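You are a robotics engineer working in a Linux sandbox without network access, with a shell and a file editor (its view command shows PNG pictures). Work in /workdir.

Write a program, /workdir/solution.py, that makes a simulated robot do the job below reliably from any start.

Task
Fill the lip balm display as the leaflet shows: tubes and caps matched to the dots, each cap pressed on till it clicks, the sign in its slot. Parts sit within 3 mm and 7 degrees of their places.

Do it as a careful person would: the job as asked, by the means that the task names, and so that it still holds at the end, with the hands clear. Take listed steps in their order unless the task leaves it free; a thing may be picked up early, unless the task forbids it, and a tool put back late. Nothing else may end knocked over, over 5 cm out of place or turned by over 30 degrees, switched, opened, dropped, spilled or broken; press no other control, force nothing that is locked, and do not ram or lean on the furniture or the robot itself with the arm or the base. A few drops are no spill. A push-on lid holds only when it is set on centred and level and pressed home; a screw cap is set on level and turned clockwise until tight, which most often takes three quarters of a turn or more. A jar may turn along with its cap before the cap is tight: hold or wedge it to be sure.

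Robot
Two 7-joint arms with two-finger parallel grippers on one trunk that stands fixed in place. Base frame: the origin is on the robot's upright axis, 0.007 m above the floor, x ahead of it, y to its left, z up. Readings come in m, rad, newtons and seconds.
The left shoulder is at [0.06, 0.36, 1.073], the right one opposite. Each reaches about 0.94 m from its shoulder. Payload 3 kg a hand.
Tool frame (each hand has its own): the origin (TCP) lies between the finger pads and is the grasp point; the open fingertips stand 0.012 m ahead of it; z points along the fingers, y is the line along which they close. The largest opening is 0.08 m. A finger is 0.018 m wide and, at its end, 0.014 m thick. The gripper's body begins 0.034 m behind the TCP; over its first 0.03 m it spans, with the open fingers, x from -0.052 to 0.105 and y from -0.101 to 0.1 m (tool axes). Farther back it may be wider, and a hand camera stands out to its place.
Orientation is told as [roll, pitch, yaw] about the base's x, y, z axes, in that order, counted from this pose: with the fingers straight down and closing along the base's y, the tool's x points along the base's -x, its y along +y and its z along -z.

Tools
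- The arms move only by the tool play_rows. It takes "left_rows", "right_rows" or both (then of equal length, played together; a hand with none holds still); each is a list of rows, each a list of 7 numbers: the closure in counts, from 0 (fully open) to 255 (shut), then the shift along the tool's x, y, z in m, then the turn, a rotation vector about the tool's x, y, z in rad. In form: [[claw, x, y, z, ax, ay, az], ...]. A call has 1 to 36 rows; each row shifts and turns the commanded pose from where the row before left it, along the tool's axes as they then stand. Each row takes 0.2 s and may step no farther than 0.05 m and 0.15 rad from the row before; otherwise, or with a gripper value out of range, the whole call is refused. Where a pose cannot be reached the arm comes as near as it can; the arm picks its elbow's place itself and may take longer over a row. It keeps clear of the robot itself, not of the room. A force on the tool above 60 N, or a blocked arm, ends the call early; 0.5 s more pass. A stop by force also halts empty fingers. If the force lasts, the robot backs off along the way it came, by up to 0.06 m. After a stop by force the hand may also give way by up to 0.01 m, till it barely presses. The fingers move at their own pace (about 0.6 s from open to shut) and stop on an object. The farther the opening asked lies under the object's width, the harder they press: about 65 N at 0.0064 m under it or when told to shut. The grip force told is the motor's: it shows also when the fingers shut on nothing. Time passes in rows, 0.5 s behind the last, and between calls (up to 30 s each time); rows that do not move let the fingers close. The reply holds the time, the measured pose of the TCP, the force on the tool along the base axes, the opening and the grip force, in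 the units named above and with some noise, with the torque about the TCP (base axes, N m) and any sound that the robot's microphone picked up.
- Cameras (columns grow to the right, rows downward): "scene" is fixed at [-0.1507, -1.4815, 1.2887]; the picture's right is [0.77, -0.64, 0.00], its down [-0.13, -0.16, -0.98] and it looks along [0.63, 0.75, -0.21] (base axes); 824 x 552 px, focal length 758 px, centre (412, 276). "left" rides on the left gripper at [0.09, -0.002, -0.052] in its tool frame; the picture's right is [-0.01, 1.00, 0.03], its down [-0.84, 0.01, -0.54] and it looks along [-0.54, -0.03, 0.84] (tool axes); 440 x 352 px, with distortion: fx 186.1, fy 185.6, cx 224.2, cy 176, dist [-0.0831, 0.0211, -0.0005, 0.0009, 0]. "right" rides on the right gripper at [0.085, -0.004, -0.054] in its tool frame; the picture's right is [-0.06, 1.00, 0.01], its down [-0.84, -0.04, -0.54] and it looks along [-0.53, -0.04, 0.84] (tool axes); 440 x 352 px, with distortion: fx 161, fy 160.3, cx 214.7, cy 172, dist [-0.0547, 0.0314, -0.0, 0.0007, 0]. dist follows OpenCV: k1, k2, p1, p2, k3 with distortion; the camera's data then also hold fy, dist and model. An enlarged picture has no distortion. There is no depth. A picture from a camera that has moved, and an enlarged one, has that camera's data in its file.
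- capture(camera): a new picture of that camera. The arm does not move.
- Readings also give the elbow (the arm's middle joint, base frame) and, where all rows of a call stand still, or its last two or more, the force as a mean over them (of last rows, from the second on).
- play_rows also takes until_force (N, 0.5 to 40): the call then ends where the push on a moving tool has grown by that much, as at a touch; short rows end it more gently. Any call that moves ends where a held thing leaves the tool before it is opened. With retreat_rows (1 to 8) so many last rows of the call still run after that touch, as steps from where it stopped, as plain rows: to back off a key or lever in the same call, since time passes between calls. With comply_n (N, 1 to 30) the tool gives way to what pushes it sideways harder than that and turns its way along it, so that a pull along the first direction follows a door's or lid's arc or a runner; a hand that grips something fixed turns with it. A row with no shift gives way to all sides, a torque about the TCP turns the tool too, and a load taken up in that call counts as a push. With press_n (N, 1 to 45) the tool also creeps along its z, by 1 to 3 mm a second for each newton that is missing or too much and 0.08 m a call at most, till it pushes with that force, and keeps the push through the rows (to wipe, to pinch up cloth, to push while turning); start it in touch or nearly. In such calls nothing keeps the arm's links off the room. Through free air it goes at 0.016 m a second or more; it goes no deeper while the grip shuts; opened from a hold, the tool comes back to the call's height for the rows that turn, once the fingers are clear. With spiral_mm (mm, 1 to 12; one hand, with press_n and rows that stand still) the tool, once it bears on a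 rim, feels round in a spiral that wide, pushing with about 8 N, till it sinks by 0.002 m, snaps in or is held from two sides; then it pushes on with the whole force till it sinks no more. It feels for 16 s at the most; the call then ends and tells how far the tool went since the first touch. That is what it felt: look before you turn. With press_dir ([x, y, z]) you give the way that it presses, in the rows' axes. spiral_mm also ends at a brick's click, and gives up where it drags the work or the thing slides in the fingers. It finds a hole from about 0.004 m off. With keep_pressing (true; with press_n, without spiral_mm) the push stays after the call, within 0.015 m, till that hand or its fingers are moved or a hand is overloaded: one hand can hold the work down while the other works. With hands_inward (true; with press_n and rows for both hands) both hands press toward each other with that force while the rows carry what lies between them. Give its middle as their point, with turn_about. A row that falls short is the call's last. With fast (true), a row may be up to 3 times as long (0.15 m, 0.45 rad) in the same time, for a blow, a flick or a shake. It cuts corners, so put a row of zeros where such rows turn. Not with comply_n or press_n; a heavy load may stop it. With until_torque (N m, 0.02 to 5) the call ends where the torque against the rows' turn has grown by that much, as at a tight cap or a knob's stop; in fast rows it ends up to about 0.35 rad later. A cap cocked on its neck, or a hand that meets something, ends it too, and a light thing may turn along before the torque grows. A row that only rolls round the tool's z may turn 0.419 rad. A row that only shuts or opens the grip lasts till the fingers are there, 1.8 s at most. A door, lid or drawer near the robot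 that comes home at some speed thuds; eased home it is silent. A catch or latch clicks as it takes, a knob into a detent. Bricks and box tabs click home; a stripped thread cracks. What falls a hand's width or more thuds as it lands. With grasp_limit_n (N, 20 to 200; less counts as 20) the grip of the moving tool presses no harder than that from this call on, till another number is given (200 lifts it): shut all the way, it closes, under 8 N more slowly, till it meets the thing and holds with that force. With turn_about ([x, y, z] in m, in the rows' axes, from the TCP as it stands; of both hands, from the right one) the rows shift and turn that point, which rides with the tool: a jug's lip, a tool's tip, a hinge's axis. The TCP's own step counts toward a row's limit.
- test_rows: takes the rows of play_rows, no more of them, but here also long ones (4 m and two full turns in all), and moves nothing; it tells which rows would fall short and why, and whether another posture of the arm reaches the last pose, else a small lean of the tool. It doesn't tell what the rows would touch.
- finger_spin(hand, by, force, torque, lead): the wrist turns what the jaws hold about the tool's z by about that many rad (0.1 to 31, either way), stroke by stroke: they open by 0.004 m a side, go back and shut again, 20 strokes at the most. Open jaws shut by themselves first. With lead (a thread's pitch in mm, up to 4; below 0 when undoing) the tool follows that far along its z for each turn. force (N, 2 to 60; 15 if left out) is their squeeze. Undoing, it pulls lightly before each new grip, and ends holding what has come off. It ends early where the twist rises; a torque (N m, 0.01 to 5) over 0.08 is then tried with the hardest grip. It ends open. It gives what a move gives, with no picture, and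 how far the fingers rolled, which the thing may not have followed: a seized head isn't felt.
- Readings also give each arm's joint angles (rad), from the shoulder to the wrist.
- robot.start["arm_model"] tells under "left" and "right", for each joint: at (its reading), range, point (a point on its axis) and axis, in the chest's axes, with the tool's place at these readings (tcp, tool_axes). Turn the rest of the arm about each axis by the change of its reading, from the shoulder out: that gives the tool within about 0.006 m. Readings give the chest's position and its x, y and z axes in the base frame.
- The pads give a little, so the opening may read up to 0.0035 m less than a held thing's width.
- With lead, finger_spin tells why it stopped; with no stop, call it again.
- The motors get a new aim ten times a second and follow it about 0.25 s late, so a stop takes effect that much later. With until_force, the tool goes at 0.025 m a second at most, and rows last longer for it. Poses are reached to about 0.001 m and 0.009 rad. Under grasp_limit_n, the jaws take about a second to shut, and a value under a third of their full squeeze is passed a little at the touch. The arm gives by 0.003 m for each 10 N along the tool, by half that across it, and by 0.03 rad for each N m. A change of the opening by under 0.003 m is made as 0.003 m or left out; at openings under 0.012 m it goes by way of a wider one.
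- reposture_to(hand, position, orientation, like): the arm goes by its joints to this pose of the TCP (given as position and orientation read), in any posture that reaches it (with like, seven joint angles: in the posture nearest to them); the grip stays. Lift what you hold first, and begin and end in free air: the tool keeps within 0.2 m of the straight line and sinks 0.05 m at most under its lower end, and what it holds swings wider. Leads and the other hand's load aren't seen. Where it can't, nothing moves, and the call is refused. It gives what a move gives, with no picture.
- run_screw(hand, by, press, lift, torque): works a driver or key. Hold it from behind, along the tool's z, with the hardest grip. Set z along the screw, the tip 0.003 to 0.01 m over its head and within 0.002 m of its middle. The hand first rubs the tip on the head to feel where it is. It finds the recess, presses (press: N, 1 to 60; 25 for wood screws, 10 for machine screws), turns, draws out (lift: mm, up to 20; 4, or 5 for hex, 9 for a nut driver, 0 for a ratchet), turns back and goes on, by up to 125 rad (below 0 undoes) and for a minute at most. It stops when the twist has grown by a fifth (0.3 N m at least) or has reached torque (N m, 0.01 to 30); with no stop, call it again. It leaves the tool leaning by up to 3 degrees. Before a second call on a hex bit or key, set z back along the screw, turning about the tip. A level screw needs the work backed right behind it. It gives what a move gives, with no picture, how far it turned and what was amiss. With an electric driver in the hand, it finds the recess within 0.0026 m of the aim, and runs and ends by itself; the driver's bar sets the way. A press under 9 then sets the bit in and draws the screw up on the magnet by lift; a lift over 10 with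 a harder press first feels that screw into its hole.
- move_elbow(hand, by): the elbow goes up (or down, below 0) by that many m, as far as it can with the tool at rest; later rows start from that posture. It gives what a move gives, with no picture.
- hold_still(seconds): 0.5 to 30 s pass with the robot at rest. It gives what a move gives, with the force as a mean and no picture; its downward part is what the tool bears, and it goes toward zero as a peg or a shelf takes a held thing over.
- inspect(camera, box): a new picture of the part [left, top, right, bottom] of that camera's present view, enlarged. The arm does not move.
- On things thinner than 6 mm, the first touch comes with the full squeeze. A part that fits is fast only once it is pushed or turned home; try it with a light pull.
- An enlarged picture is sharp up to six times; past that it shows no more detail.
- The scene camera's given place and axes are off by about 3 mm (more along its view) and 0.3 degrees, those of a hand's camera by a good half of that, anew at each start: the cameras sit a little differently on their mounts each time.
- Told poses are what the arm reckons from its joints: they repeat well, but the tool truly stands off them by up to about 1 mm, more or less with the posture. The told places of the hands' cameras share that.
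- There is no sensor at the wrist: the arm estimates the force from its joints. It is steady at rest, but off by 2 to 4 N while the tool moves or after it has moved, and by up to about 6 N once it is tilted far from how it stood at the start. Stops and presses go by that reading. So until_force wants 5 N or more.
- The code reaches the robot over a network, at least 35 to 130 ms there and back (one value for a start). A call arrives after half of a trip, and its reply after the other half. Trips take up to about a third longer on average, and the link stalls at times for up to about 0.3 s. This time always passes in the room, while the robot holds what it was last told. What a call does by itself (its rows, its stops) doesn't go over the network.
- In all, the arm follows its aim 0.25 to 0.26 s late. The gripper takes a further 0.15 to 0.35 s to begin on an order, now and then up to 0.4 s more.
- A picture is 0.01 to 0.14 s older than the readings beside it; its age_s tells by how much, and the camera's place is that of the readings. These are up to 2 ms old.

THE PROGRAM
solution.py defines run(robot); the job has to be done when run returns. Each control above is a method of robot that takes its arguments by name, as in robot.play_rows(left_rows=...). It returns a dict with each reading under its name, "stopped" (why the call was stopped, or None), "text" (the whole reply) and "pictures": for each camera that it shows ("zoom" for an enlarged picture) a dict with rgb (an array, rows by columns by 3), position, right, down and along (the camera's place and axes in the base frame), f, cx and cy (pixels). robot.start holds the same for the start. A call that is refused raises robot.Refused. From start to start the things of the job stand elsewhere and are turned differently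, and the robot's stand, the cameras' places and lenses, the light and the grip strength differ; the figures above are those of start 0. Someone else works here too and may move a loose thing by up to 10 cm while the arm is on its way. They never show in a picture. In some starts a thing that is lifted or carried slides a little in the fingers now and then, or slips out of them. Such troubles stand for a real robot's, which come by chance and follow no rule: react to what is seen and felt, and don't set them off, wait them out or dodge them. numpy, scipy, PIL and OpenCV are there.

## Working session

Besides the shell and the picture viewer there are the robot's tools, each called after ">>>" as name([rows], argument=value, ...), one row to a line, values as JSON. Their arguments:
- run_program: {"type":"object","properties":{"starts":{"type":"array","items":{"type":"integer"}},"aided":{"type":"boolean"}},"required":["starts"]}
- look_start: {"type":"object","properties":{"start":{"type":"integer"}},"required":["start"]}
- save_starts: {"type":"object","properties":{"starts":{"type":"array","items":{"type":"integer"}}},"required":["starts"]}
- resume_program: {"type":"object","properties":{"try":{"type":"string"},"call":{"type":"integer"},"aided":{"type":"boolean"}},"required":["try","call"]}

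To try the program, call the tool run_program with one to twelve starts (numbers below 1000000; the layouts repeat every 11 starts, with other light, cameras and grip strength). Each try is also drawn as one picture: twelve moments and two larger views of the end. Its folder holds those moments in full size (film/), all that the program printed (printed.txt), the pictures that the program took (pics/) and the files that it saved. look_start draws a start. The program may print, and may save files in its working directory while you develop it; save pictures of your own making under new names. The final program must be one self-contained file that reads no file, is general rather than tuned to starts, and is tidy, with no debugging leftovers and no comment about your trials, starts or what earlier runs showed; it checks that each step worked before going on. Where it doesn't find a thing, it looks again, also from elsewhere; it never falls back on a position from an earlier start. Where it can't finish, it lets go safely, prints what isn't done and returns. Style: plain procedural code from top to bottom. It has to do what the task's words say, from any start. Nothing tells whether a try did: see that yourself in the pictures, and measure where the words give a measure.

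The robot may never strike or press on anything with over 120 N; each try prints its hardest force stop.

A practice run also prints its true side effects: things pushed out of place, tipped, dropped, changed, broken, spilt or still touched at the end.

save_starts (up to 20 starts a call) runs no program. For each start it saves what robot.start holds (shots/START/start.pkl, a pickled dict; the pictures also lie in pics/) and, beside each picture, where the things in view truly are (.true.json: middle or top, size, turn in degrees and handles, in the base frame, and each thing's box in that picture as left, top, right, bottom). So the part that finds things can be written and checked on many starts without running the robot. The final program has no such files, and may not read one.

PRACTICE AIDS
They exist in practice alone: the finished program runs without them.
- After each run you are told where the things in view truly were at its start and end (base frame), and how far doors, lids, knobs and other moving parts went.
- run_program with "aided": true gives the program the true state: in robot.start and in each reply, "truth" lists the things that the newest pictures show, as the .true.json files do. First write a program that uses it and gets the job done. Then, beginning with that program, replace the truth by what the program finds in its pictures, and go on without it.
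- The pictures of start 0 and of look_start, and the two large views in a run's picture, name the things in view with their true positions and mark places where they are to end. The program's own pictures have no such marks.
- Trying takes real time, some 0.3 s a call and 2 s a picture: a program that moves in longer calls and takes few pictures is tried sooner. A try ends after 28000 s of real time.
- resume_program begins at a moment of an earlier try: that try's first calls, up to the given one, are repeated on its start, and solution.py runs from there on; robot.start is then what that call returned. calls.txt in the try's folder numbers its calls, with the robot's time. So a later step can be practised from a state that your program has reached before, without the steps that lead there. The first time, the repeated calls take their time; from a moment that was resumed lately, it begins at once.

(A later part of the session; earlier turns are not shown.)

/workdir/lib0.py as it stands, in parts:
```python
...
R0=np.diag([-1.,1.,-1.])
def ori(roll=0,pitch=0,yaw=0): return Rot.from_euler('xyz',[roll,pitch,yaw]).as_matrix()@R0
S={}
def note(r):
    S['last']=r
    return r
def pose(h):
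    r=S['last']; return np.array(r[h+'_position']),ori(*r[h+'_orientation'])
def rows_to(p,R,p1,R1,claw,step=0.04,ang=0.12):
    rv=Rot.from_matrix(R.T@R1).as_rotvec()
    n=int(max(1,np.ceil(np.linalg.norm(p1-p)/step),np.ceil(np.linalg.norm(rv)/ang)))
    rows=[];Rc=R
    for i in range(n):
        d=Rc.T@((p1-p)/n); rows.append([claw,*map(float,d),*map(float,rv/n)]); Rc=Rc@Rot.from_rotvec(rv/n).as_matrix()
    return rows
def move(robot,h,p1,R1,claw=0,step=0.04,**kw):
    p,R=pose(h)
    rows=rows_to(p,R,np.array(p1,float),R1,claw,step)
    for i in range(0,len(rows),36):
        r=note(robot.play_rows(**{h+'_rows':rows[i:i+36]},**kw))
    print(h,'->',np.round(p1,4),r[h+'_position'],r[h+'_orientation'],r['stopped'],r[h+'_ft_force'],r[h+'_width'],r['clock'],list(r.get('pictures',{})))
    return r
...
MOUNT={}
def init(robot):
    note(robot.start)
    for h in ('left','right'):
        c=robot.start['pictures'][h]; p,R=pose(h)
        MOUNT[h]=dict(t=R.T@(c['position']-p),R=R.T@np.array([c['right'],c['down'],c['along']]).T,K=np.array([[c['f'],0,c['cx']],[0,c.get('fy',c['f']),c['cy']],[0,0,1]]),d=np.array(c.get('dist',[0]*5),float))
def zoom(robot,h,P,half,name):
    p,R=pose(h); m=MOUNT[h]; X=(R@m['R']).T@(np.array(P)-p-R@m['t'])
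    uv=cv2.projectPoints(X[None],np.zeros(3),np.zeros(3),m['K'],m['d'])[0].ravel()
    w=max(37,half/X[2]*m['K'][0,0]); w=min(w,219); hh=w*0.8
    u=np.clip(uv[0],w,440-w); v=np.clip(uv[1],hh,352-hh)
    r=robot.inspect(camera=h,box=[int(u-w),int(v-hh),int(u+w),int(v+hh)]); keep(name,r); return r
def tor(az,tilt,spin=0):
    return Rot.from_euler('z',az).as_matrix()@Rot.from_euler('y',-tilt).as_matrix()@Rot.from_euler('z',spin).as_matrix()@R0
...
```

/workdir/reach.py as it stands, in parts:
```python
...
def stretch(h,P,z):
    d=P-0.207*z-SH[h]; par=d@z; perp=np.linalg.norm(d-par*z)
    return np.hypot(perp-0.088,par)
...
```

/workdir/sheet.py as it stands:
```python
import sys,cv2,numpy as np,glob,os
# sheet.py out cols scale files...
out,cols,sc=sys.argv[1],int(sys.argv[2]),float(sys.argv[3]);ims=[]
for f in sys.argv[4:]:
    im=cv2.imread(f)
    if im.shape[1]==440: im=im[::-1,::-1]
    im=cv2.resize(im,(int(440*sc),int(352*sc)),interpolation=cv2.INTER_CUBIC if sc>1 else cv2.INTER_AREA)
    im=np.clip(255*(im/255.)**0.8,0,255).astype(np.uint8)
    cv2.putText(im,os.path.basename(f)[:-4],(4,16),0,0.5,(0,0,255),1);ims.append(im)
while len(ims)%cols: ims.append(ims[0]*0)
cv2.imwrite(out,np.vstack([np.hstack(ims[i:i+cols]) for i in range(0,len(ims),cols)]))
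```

View /workdir/v/a.png

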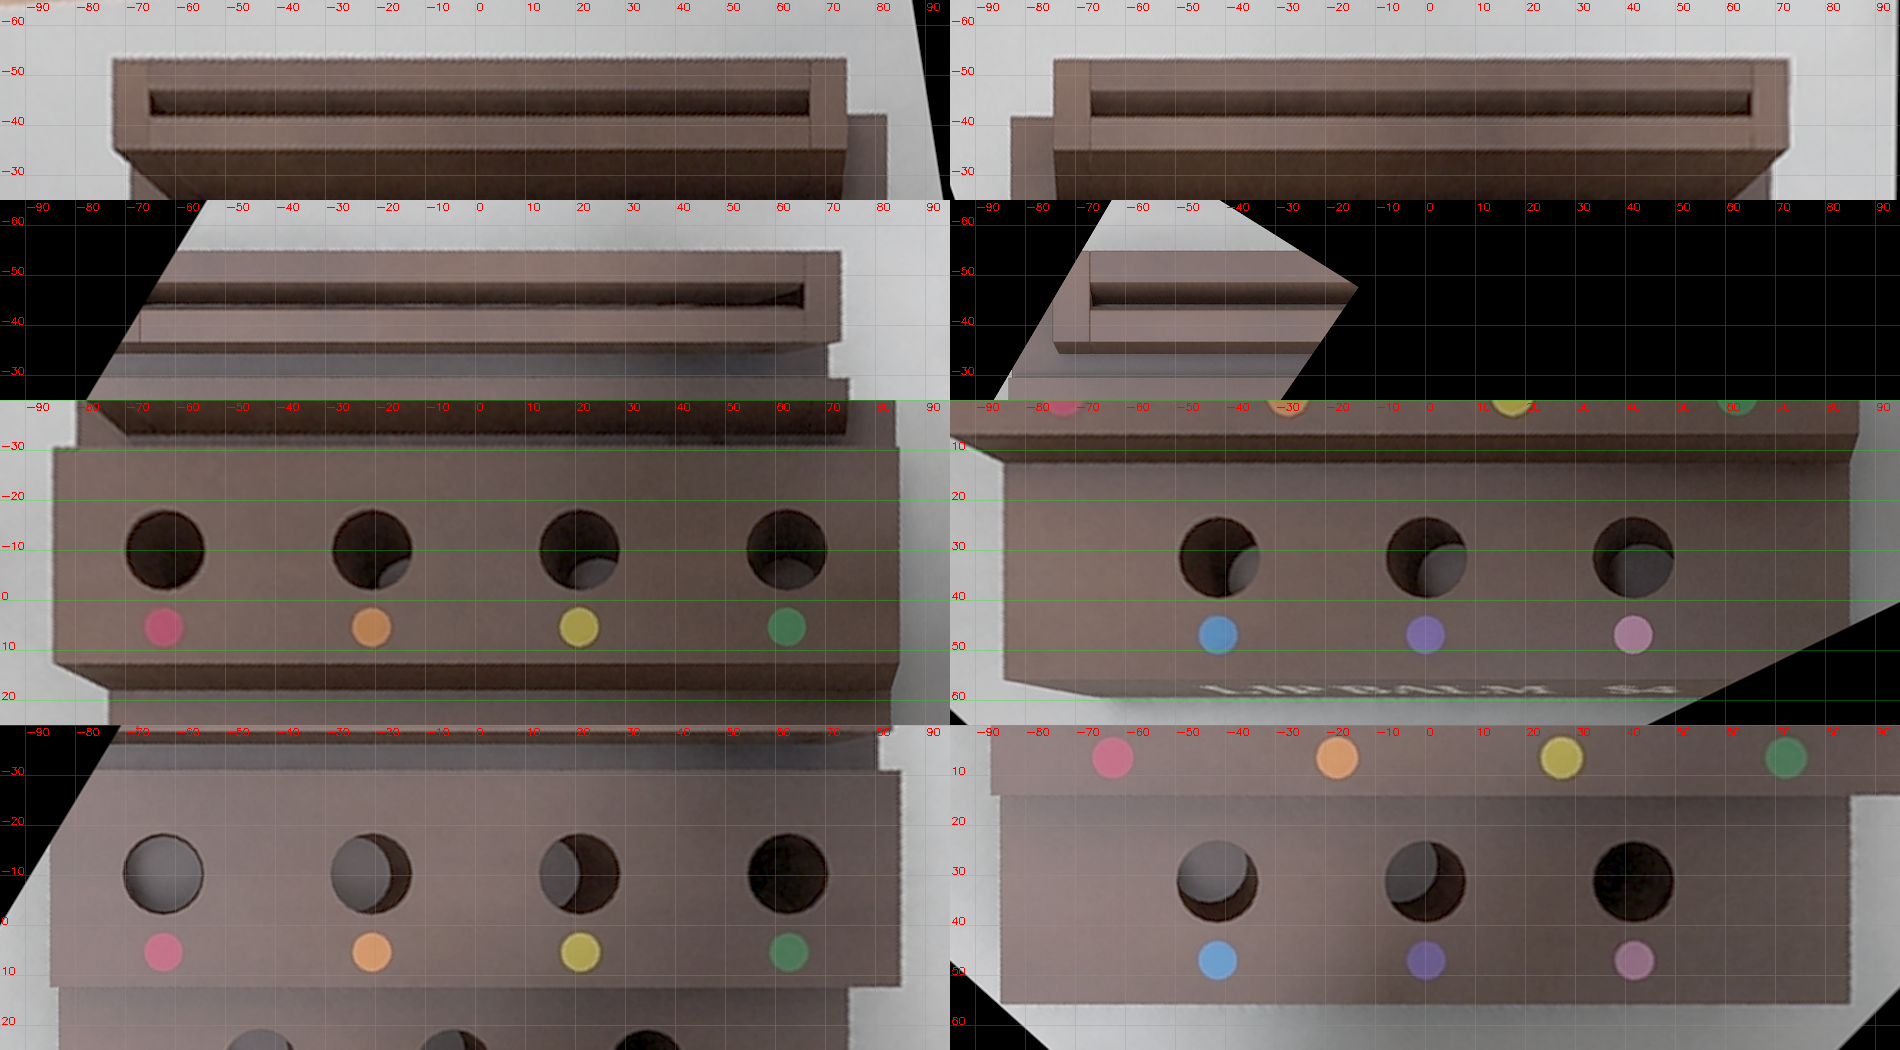

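```bash
cd /workdir; cat lib0.py > solution.py; cat >> solution.py <<'E'
def go(robot,h,p,R,claw,**kw):
    import io,contextlib
    with contextlib.redirect_stdout(io.StringIO()):
        r=move(robot,h,p,R,claw,**kw)
    return r
def fine(robot,h,p,R,claw):
    for i in range(3): r=go(robot,h,p,R,claw)
    return r
def show(tag,r,h):
    print(tag,r[h+'_position'],r[h+'_orientation'],r[h+'_ft_force'],r[h+'_width'],r[h+'_gripper_force'],r['clock'],(r['stopped'] or '')[:60],[l for l in r['text'].split('\n') if not l.startswith(('left','right','chest','clock','head','stopped'))])
def grip(robot,h,claw,**kw):
    return note(robot.play_rows(**{h+'_rows':[[claw,0,0,0,0,0,0]]},**kw))
def run(robot):
    init(robot); z0=0.758
    h='left'
    go(robot,'right',[0.55,-0.35,1.05],ori(),0)
    R=tor(-0.45,0.2); zt=R[:,2]
    T=np.array([0.757,0.129,z0+0.040])-0.0034*zt
    fine(robot,h,T+[0,0,0.06],R,160)
    p0,_=pose(h); out=[]
    for d in [0,0,0.0003,0.0003,0.0003,0.0003,-0.0003,-0.0003,-0.0003,-0.0003,0.001,-0.001]:
        v=R.T@np.array([d,d,0]); r=note(robot.play_rows(left_rows=[[160,*v,0,0,0]]))
        out.append((d*1e3,*np.round((np.array(r['left_position'])-p0)*1e3,1).tolist(),*r['left_orientation']))
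    for o in out: print(o)
    fine(robot,h,T,R,160)
    zoom(robot,h,T+[0,0,-0.012],0.045,'a0')
    show('grip',grip(robot,h,255,grasp_limit_n=25),h)
    zoom(robot,h,T+[0,0,-0.012],0.045,'a1')
    go(robot,h,T+[0,0,0.09],R,255)
    a=np.radians(-8.06);n=np.array([np.cos(a),np.sin(a),0]);u=np.array([-n[1],n[0],0]);c=np.array([0.787,-0.039,z0])
    H=c+n*0.0101+u*0.0626+[0,0,0.0405]
    off=np.array([0,0,0.040])-0.0034*zt
    go(robot,h,H+off+[0,0,0.04],R,255)
    show('over',fine(robot,h,H+off+[0,0,0.004],R,255),h)
    zoom(robot,h,H+[0,0,0.02],0.05,'a2')
    zoom(robot,h,H+[0,0,0.002],0.02,'a3')
    r=go(robot,h,H+off+[0,0,-0.028],R,255,step=0.003,until_force=6); show('in',r,h); print('depth',(H+off)[2]-r['left_position'][2])
    if (H+off)[2]-r['left_position'][2]<0.005:
        r=note(robot.play_rows(left_rows=[[255,0,0,0,0,0,0]]*3,press_n=10,spiral_mm=4,press_dir=list(R.T@[0,0,-1.]))); show('spiral',r,h);print('depth',(H+off)[2]-r['left_position'][2])
    zb=r['left_position'][2]-off[2]
    zoom(robot,h,H+[0,0,0.015],0.045,'a4')
    show('open',grip(robot,h,185),h)
    go(robot,h,H+off+[0,0,0.06],R,185)
    go(robot,h,[0.55,0.35,1.0],ori(),0)
    h='right'
    R=tor(0.4,0.25); zt=R[:,2]
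    T=np.array([0.741,-0.205,z0+0.0125])-0.0034*zt
    go(robot,h,T+[0,0,0.08],R,160); fine(robot,h,T+[0,0,0.03],R,160); fine(robot,h,T,R,160)
    zoom(robot,h,T,0.025,'b0')
    show('grip',grip(robot,h,255,grasp_limit_n=20),h)
    go(robot,h,T+[0,0,0.12],R,255)
    zoom(robot,h,T+[0,0,0.12],0.02,'b1')
    off=np.array([0,0,0.0125])-0.0034*zt
    N=np.array([H[0],H[1],zb+0.0605]); R=tor(0.5,0.25); off=np.array([0,0,0.0125])-0.0034*R[:,2]
    go(robot,h,N+off+[0,0,0.03],R,255)
    show('over',fine(robot,h,N+off+[0,0,0.004],R,255),h)
    zoom(robot,h,N+[0,0,0.0],0.03,'b2')
    for F in (6,12,20,30):
        r=go(robot,h,N+off+[0,0,-0.020],R,255,step=0.002,until_force=F); show('on',r,h); print('depth',(N+off)[2]-r['right_position'][2], [k for k in r if not k.startswith(('left','right'))])
        if 'click' in r['text']: break
    zoom(robot,h,N+[0,0,-0.005],0.03,'b3')
    show('open',grip(robot,h,180),h)
    go(robot,h,N+off+[0,0,0.02],R,180)
    zoom(robot,h,N+[0,0,-0.015],0.04,'b4')
    go(robot,h,N+off+[0,0,0.06],R,180)
    # sign with a lean of 15 degrees
    a=np.radians(-4);n=np.array([np.cos(a),np.sin(a),0]);u=np.array([-n[1],n[0],0])
    R=Rot.from_euler('z',a).as_matrix()@Rot.from_euler('y',-0.26).as_matrix()@Rot.from_euler('z',np.pi/2).as_matrix()@R0
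    G=np.array([0.872,-0.28,0.841-0.009])-n*0.004
    T=G-0.0034*R[:,2]
    go(robot,h,[0.75,-0.25,0.93],R,170)
    fine(robot,h,T+[0,0,0.04],R,170); show('at sign',fine(robot,h,T,R,170),h)
    go(robot,'left',[0.70,0.0,0.92],tor(-0.9,0.3),0)
    zoom(robot,'left',[0.872,-0.28,0.81],0.08,'c0')
    zoom(robot,h,[0.872,-0.28,0.785],0.05,'c1')
    show('grip',grip(robot,h,255,grasp_limit_n=20),h)
    zoom(robot,h,[0.872,-0.28,0.785],0.05,'c2')
    for i in range(4):
        show('lift',go(robot,h,T+[0,0,0.004*(i+1)],R,255),h)
    zoom(robot,h,[0.872,-0.28,0.785],0.05,'c3')
    zoom(robot,'left',[0.872,-0.28,0.81],0.08,'c4')
    go(robot,h,T+[-0.03,0,0.06],R,255)
    zoom(robot,h,[0.872,-0.28,0.765],0.03,'c5')
E
```

```text
(no output)
```

>>> run_program(starts=[1], aided=true)

```text
start 1: the program ran to its end; ended at 78 s after 79 calls; force stops 0; side effects: wj balm header is still touched; picture: runs/005_start1/film.png
truly, at the start (base frame, m): lip balm display stand middle [0.787, -0.039, 0.786], turned -98.0 degrees; open lip balm tube middle [0.794, 0.172, 0.789], turned 98.0 degrees; open lip balm tube middle [0.839, 0.158, 0.789], turned -33.0 degrees; open lip balm tube middle [0.757, 0.129, 0.789], turned 79.0 degrees; open lip balm tube middle [0.818, 0.133, 0.789], turned 124.0 degrees; open lip balm tube middle [0.829, 0.277, 0.789], turned -45.0 degrees; open lip balm tube middle [0.846, 0.187, 0.789], turned 54.0 degrees; open lip balm tube middle [0.782, 0.236, 0.789], turned -155.0 degrees; header sign middle [0.872, -0.28, 0.8], turned 86.0 degrees; lip balm cap middle [0.733, -0.292, 0.768], turned -12.0 degrees; lip balm cap middle [0.793, -0.263, 0.768], turned 147.0 degrees; lip balm cap middle [0.815, -0.284, 0.768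], turned -39.0 degrees; lip balm cap middle [0.801, -0.331, 0.768], turned -44.0 degrees; lip balm cap middle [0.812, -0.215, 0.768], turned 47.0 degrees; lip balm cap middle [0.741, -0.205, 0.768], turned -52.0 degrees; lip balm cap middle [0.751, -0.338, 0.768], turned 105.0 degrees
truly, at the end (base frame, m): lip balm display stand middle [0.787, -0.039, 0.786], turned -98.0 degrees; open lip balm tube middle [0.794, 0.172, 0.789], turned 98.0 degrees; open lip balm tube middle [0.839, 0.158, 0.789], turned -33.0 degrees; open lip balm tube middle [0.805, 0.022, 0.814], turned 79.0 degrees; open lip balm tube middle [0.818, 0.133, 0.789], turned 124.0 degrees; open lip balm tube middle [0.829, 0.277, 0.789], turned -45.0 degrees; open lip balm tube middle [0.846, 0.187, 0.789], turned 54.0 degrees; open lip balm tube middle [0.782, 0.236, 0.789], turned -155.0 degrees; header sign middle [0.846, -0.281, 0.862], turned 86.0 degrees; lip balm cap middle [0.733, -0.292, 0.768], turned -12.0 degrees; lip balm cap middle [0.793, -0.263, 0.768], turned 147.0 degrees; lip balm cap middle [0.815, -0.284, 0.768], turned -39.0 degrees; lip balm cap middle [0.801, -0.331, 0.768], turned -44.0 degrees; lip balm cap middle [0.812, -0.215, 0.768], turned 47.0 degrees; lip balm cap middle [0.804, 0.022, 0.841], turned -46.0 degrees; lip balm cap middle [0.751, -0.338, 0.768], turned 105.0 degrees
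)
(-0.3, 1.0, 0.9, 0.3, 0.0, -0.199, -0.454)
(-0.3, 1.0, 0.9, 0.3, 0.0, -0.199, -0.454)
(-0.3, 1.0, 0.9, 0.3, 0.0, -0.199, -0.454)
(-0.3, -0.1, -0.2, 0.3, 0.0, -0.199, -0.454)
(1.0, 1.1, 0.8, 0.4, 0.0, -0.199, -0.454)
(-1.0, -0.1, -0.2, 0.4, 0.0, -0.199, -0.454)
grip [0.756, 0.1299, 0.8015] [0.0, -0.201, -0.454] [0.8, -0.3, 2.0] 0.0144 21.2 18.7  []
over [0.8048, 0.0214, 0.8455] [0.005, -0.202, -0.454] [1.6, -2.0, 1.4] 0.0144 21.2 23.7  []
in [0.805, 0.0214, 0.8266] [-0.005, -0.195, -0.445] [0.4, 0.1, 2.1] 0.0144 21.5 26.4 stopped in row 10 (left hand): the force on the tool changed []
depth 0.015232226364660262
open [0.8049, 0.0214, 0.8265] [-0.005, -0.195, -0.445] [0.4, 0.1, 2.1] 0.0222 0.1 27.8  []
grip [0.7404, -0.2053, 0.7736] [-0.007, -0.252, 0.396] [0.1, 0.7, -0.1] 0.0148 17.3 41.4  []
over [0.8054, 0.0203, 0.8634] [0.0, -0.253, 0.501] [0.2, -0.2, 0.6] 0.0148 17.8 47.1  []
on [0.8055, 0.0215, 0.8473] [0.005, -0.245, 0.499] [0.5, 0.6, 1.4] 0.0148 17.2 50.3 stopped in row 12 (right hand): the force on the tool change []
depth 0.012262075869155842 ['stopped', 'text', 'clock', 'chest position', 'chest axes', 'head pan, tilt', 'stopped in row 12 (right hand)', 'truth', 'pictures']
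on [0.8056, 0.0214, 0.8468] [-0.005, -0.257, 0.497] [-0.4, 0.7, 10.8] 0.0148 16.8 51.6  []
depth 0.012762075869155898 ['stopped', 'text', 'clock', 'chest position', 'chest axes', 'head pan, tilt', 'truth', 'pictures']
on [0.806, 0.0219, 0.8464] [-0.002, -0.255, 0.504] [-0.9, -0.3, 19.4] 0.0148 17.2 53.0  []
depth 0.013162075869155854 ['stopped', 'text', 'clock', 'chest position', 'chest axes', 'head pan, tilt', 'truth', 'pictures']
on [0.8062, 0.022, 0.8461] [-0.002, -0.262, 0.496] [0.4, -0.4, 26.6] 0.0152 17.0 54.4  []
depth 0.013462075869155932 ['stopped', 'text', 'clock', 'chest position', 'chest axes', 'head pan, tilt', 'truth', 'pictures']
open [0.8073, 0.0215, 0.8465] [-0.002, -0.26, 0.496] [0.2, 0.5, -0.7] 0.0241 0.1 57.1  []
at sign [0.8674, -0.2793, 0.8346] [-0.26, 0.0, 1.506] [-0.5, 1.1, -0.7] 0.027 0.1 67.3  []
grip [0.8653, -0.2792, 0.8344] [-0.253, 0.003, 1.505] [-4.5, 0.6, -1.2] 0.0044 17.1 72.4  []
lift [0.8669, -0.2791, 0.838] [-0.256, 0.005, 1.499] [-3.8, 0.6, -3.1] 0.0052 19.0 73.3  []
lift [0.8673, -0.2797, 0.8431] [-0.259, -0.003, 1.503] [-4.8, 1.2, -3.7] 0.0052 19.5 74.1  []
lift [0.8687, -0.2807, 0.849] [-0.274, -0.003, 1.498] [0.2, 0.9, -1.9] 0.0022 16.9 75.4  []
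lift [0.8671, -0.2794, 0.8517] [-0.265, -0.003, 1.498] [0.3, 0.5, -2.4] 0.0022 17.2 76.2  []
```

```bash
cd /workdir; d=runs/005_start1; head -12 $d/printed.txt; python3 sheet.py v/a.png 4 1.0 $d/{a0,a1,a2,a4,b0,b1,b2,b3,b4,c0,c1,c2,c3,c4,c5}_zoom.png
```

```text
(0.0, 0.0, 0.0, -0.1, 0.0, -0.199, -0.454)
(0.0, 0.0, 0.0, -0.1, 0.0, -0.199, -0.454)
(0.3, 0.0, 0.0, -0.1, 0.0, -0.199, -0.454)
(0.3, 0.2, 1.1, 0.1, 0.0, -0.199, -0.454)
(0.3, 0.9, 1.0, 0.0, 0.0, -0.199, -0.454)
(0.3, 1.0, 0.9, 0.3, 0.0, -0.199, -0.454)
(-0.3, 1.0, 0.9, 0.3, 0.0, -0.199, -0.454)
(-0.3, 1.0, 0.9, 0.3, 0.0, -0.199, -0.454)
(-0.3, 1.0, 0.9, 0.3, 0.0, -0.199, -0.454)
(-0.3, -0.1, -0.2, 0.3, 0.0, -0.199, -0.454)
(1.0, 1.1, 0.8, 0.4, 0.0, -0.199, -0.454)
(-1.0, -0.1, -0.2, 0.4, 0.0, -0.199, -0.454)
```

View /workdir/v/a.png

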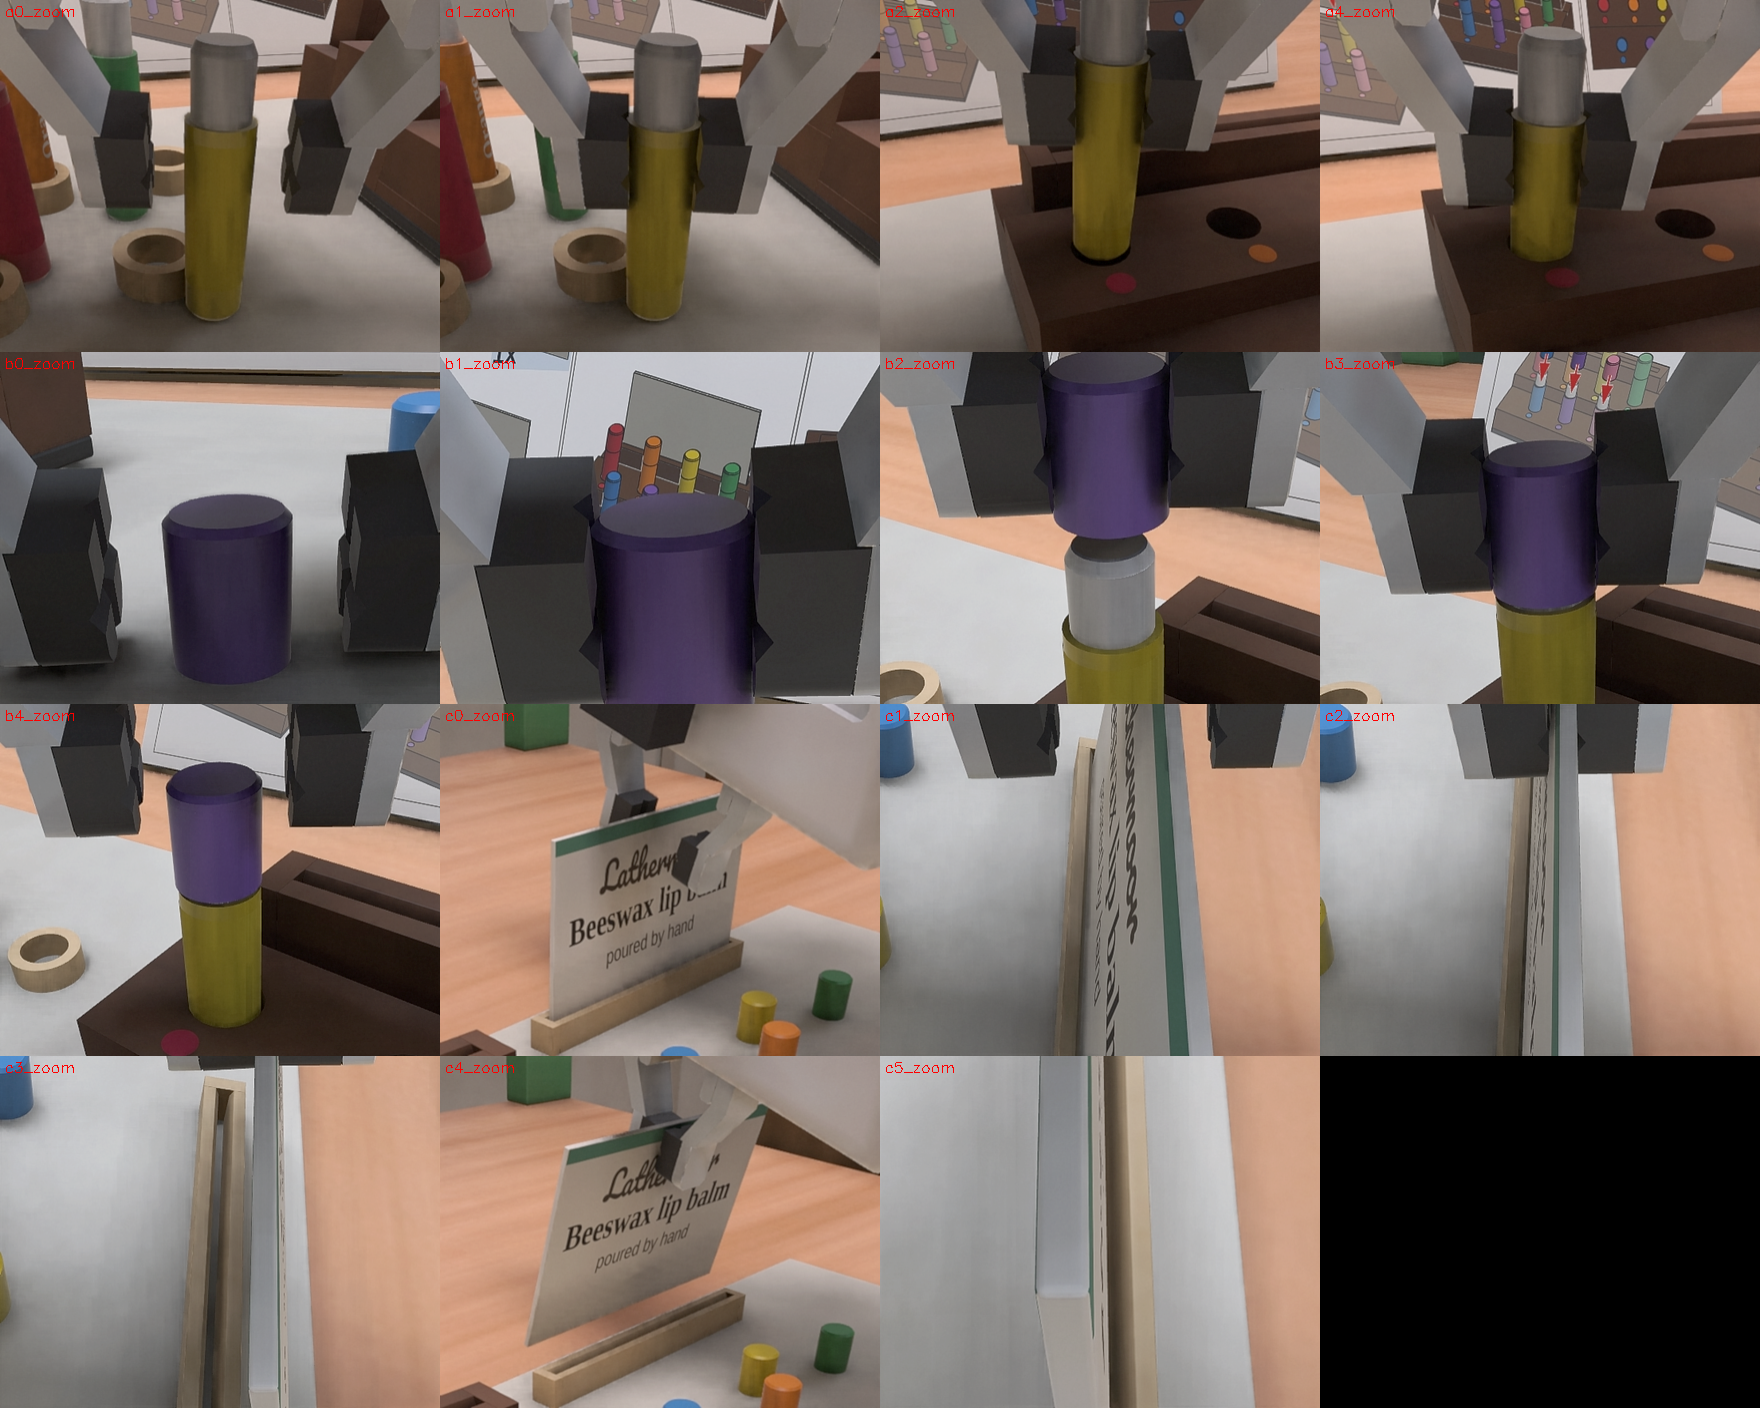

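```bash
cd /workdir
cat lib0.py > solution.py; cat >> solution.py <<'E'
def both(robot,pl,Rl,pr,Rr,claw=0):
    a=rows_to(*pose('left'),np.array(pl,float),Rl,claw); b=rows_to(*pose('right'),np.array(pr,float),Rr,claw)
    n=max(len(a),len(b))+1; z=[claw,0,0,0,0,0,0]
    return note(robot.play_rows(left_rows=a+[z]*(n-len(a)),right_rows=b+[z]*(n-len(b))))
def shot(robot,h,P,half,name):
    r=zoom(robot,h,P,half,name); r['readings']={k:v for k,v in S['last'].items() if k not in('pictures','truth')}; r['mount']=MOUNT[h]; pickle.dump(r,open(name+'.pkl','wb'))
def run(robot):
    init(robot)
    r=both(robot,[0.58,0.17,0.92],tor(0,-0.52),[0.58,-0.17,0.92],tor(0,-0.52))
    for h in MOUNT: shot(robot,h,pose(h)[0],0.062,'pad_'+h)
    r=both(robot,[0.62,0.17,1.02],ori(),[0.62,-0.17,1.02],ori())
    shot(robot,'left',[0.76,0.17,0.76],0.30,'wide_left'); shot(robot,'right',[0.76,-0.15,0.76],0.30,'wide_right')
    r=robot.capture(camera='left'); r2=robot.capture(camera='right')
    T=r['truth']+r2['truth']
    c=lambda n:np.mean([t['centre'] for t in T if n in t['name']],0)
    st,tb,cp,sg=c('stand'),c('tube'),c('cap'),c('sign'); z=st[2]-0.028
    both(robot,[0.72,tb[1]+0.06,z+0.18],ori(),[0.72,st[1]-0.08,z+0.18],ori())
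    shot(robot,'left',tb,0.15,'tubes_a'); shot(robot,'right',st,0.12,'stand_right')
    both(robot,[0.72,tb[1]-0.06,z+0.18],ori(),[0.72,cp[1]+0.05,z+0.18],ori())
    shot(robot,'left',tb,0.15,'tubes_b'); shot(robot,'right',cp,0.15,'caps_a')
    both(robot,[0.72,st[1]+0.08,z+0.18],ori(),[0.74,cp[1]-0.05,z+0.18],ori())
    shot(robot,'left',st,0.12,'stand_left'); shot(robot,'right',cp,0.15,'caps_b');shot(robot,'right',sg,0.10,'sign')
E
```

```text
(no output)
```

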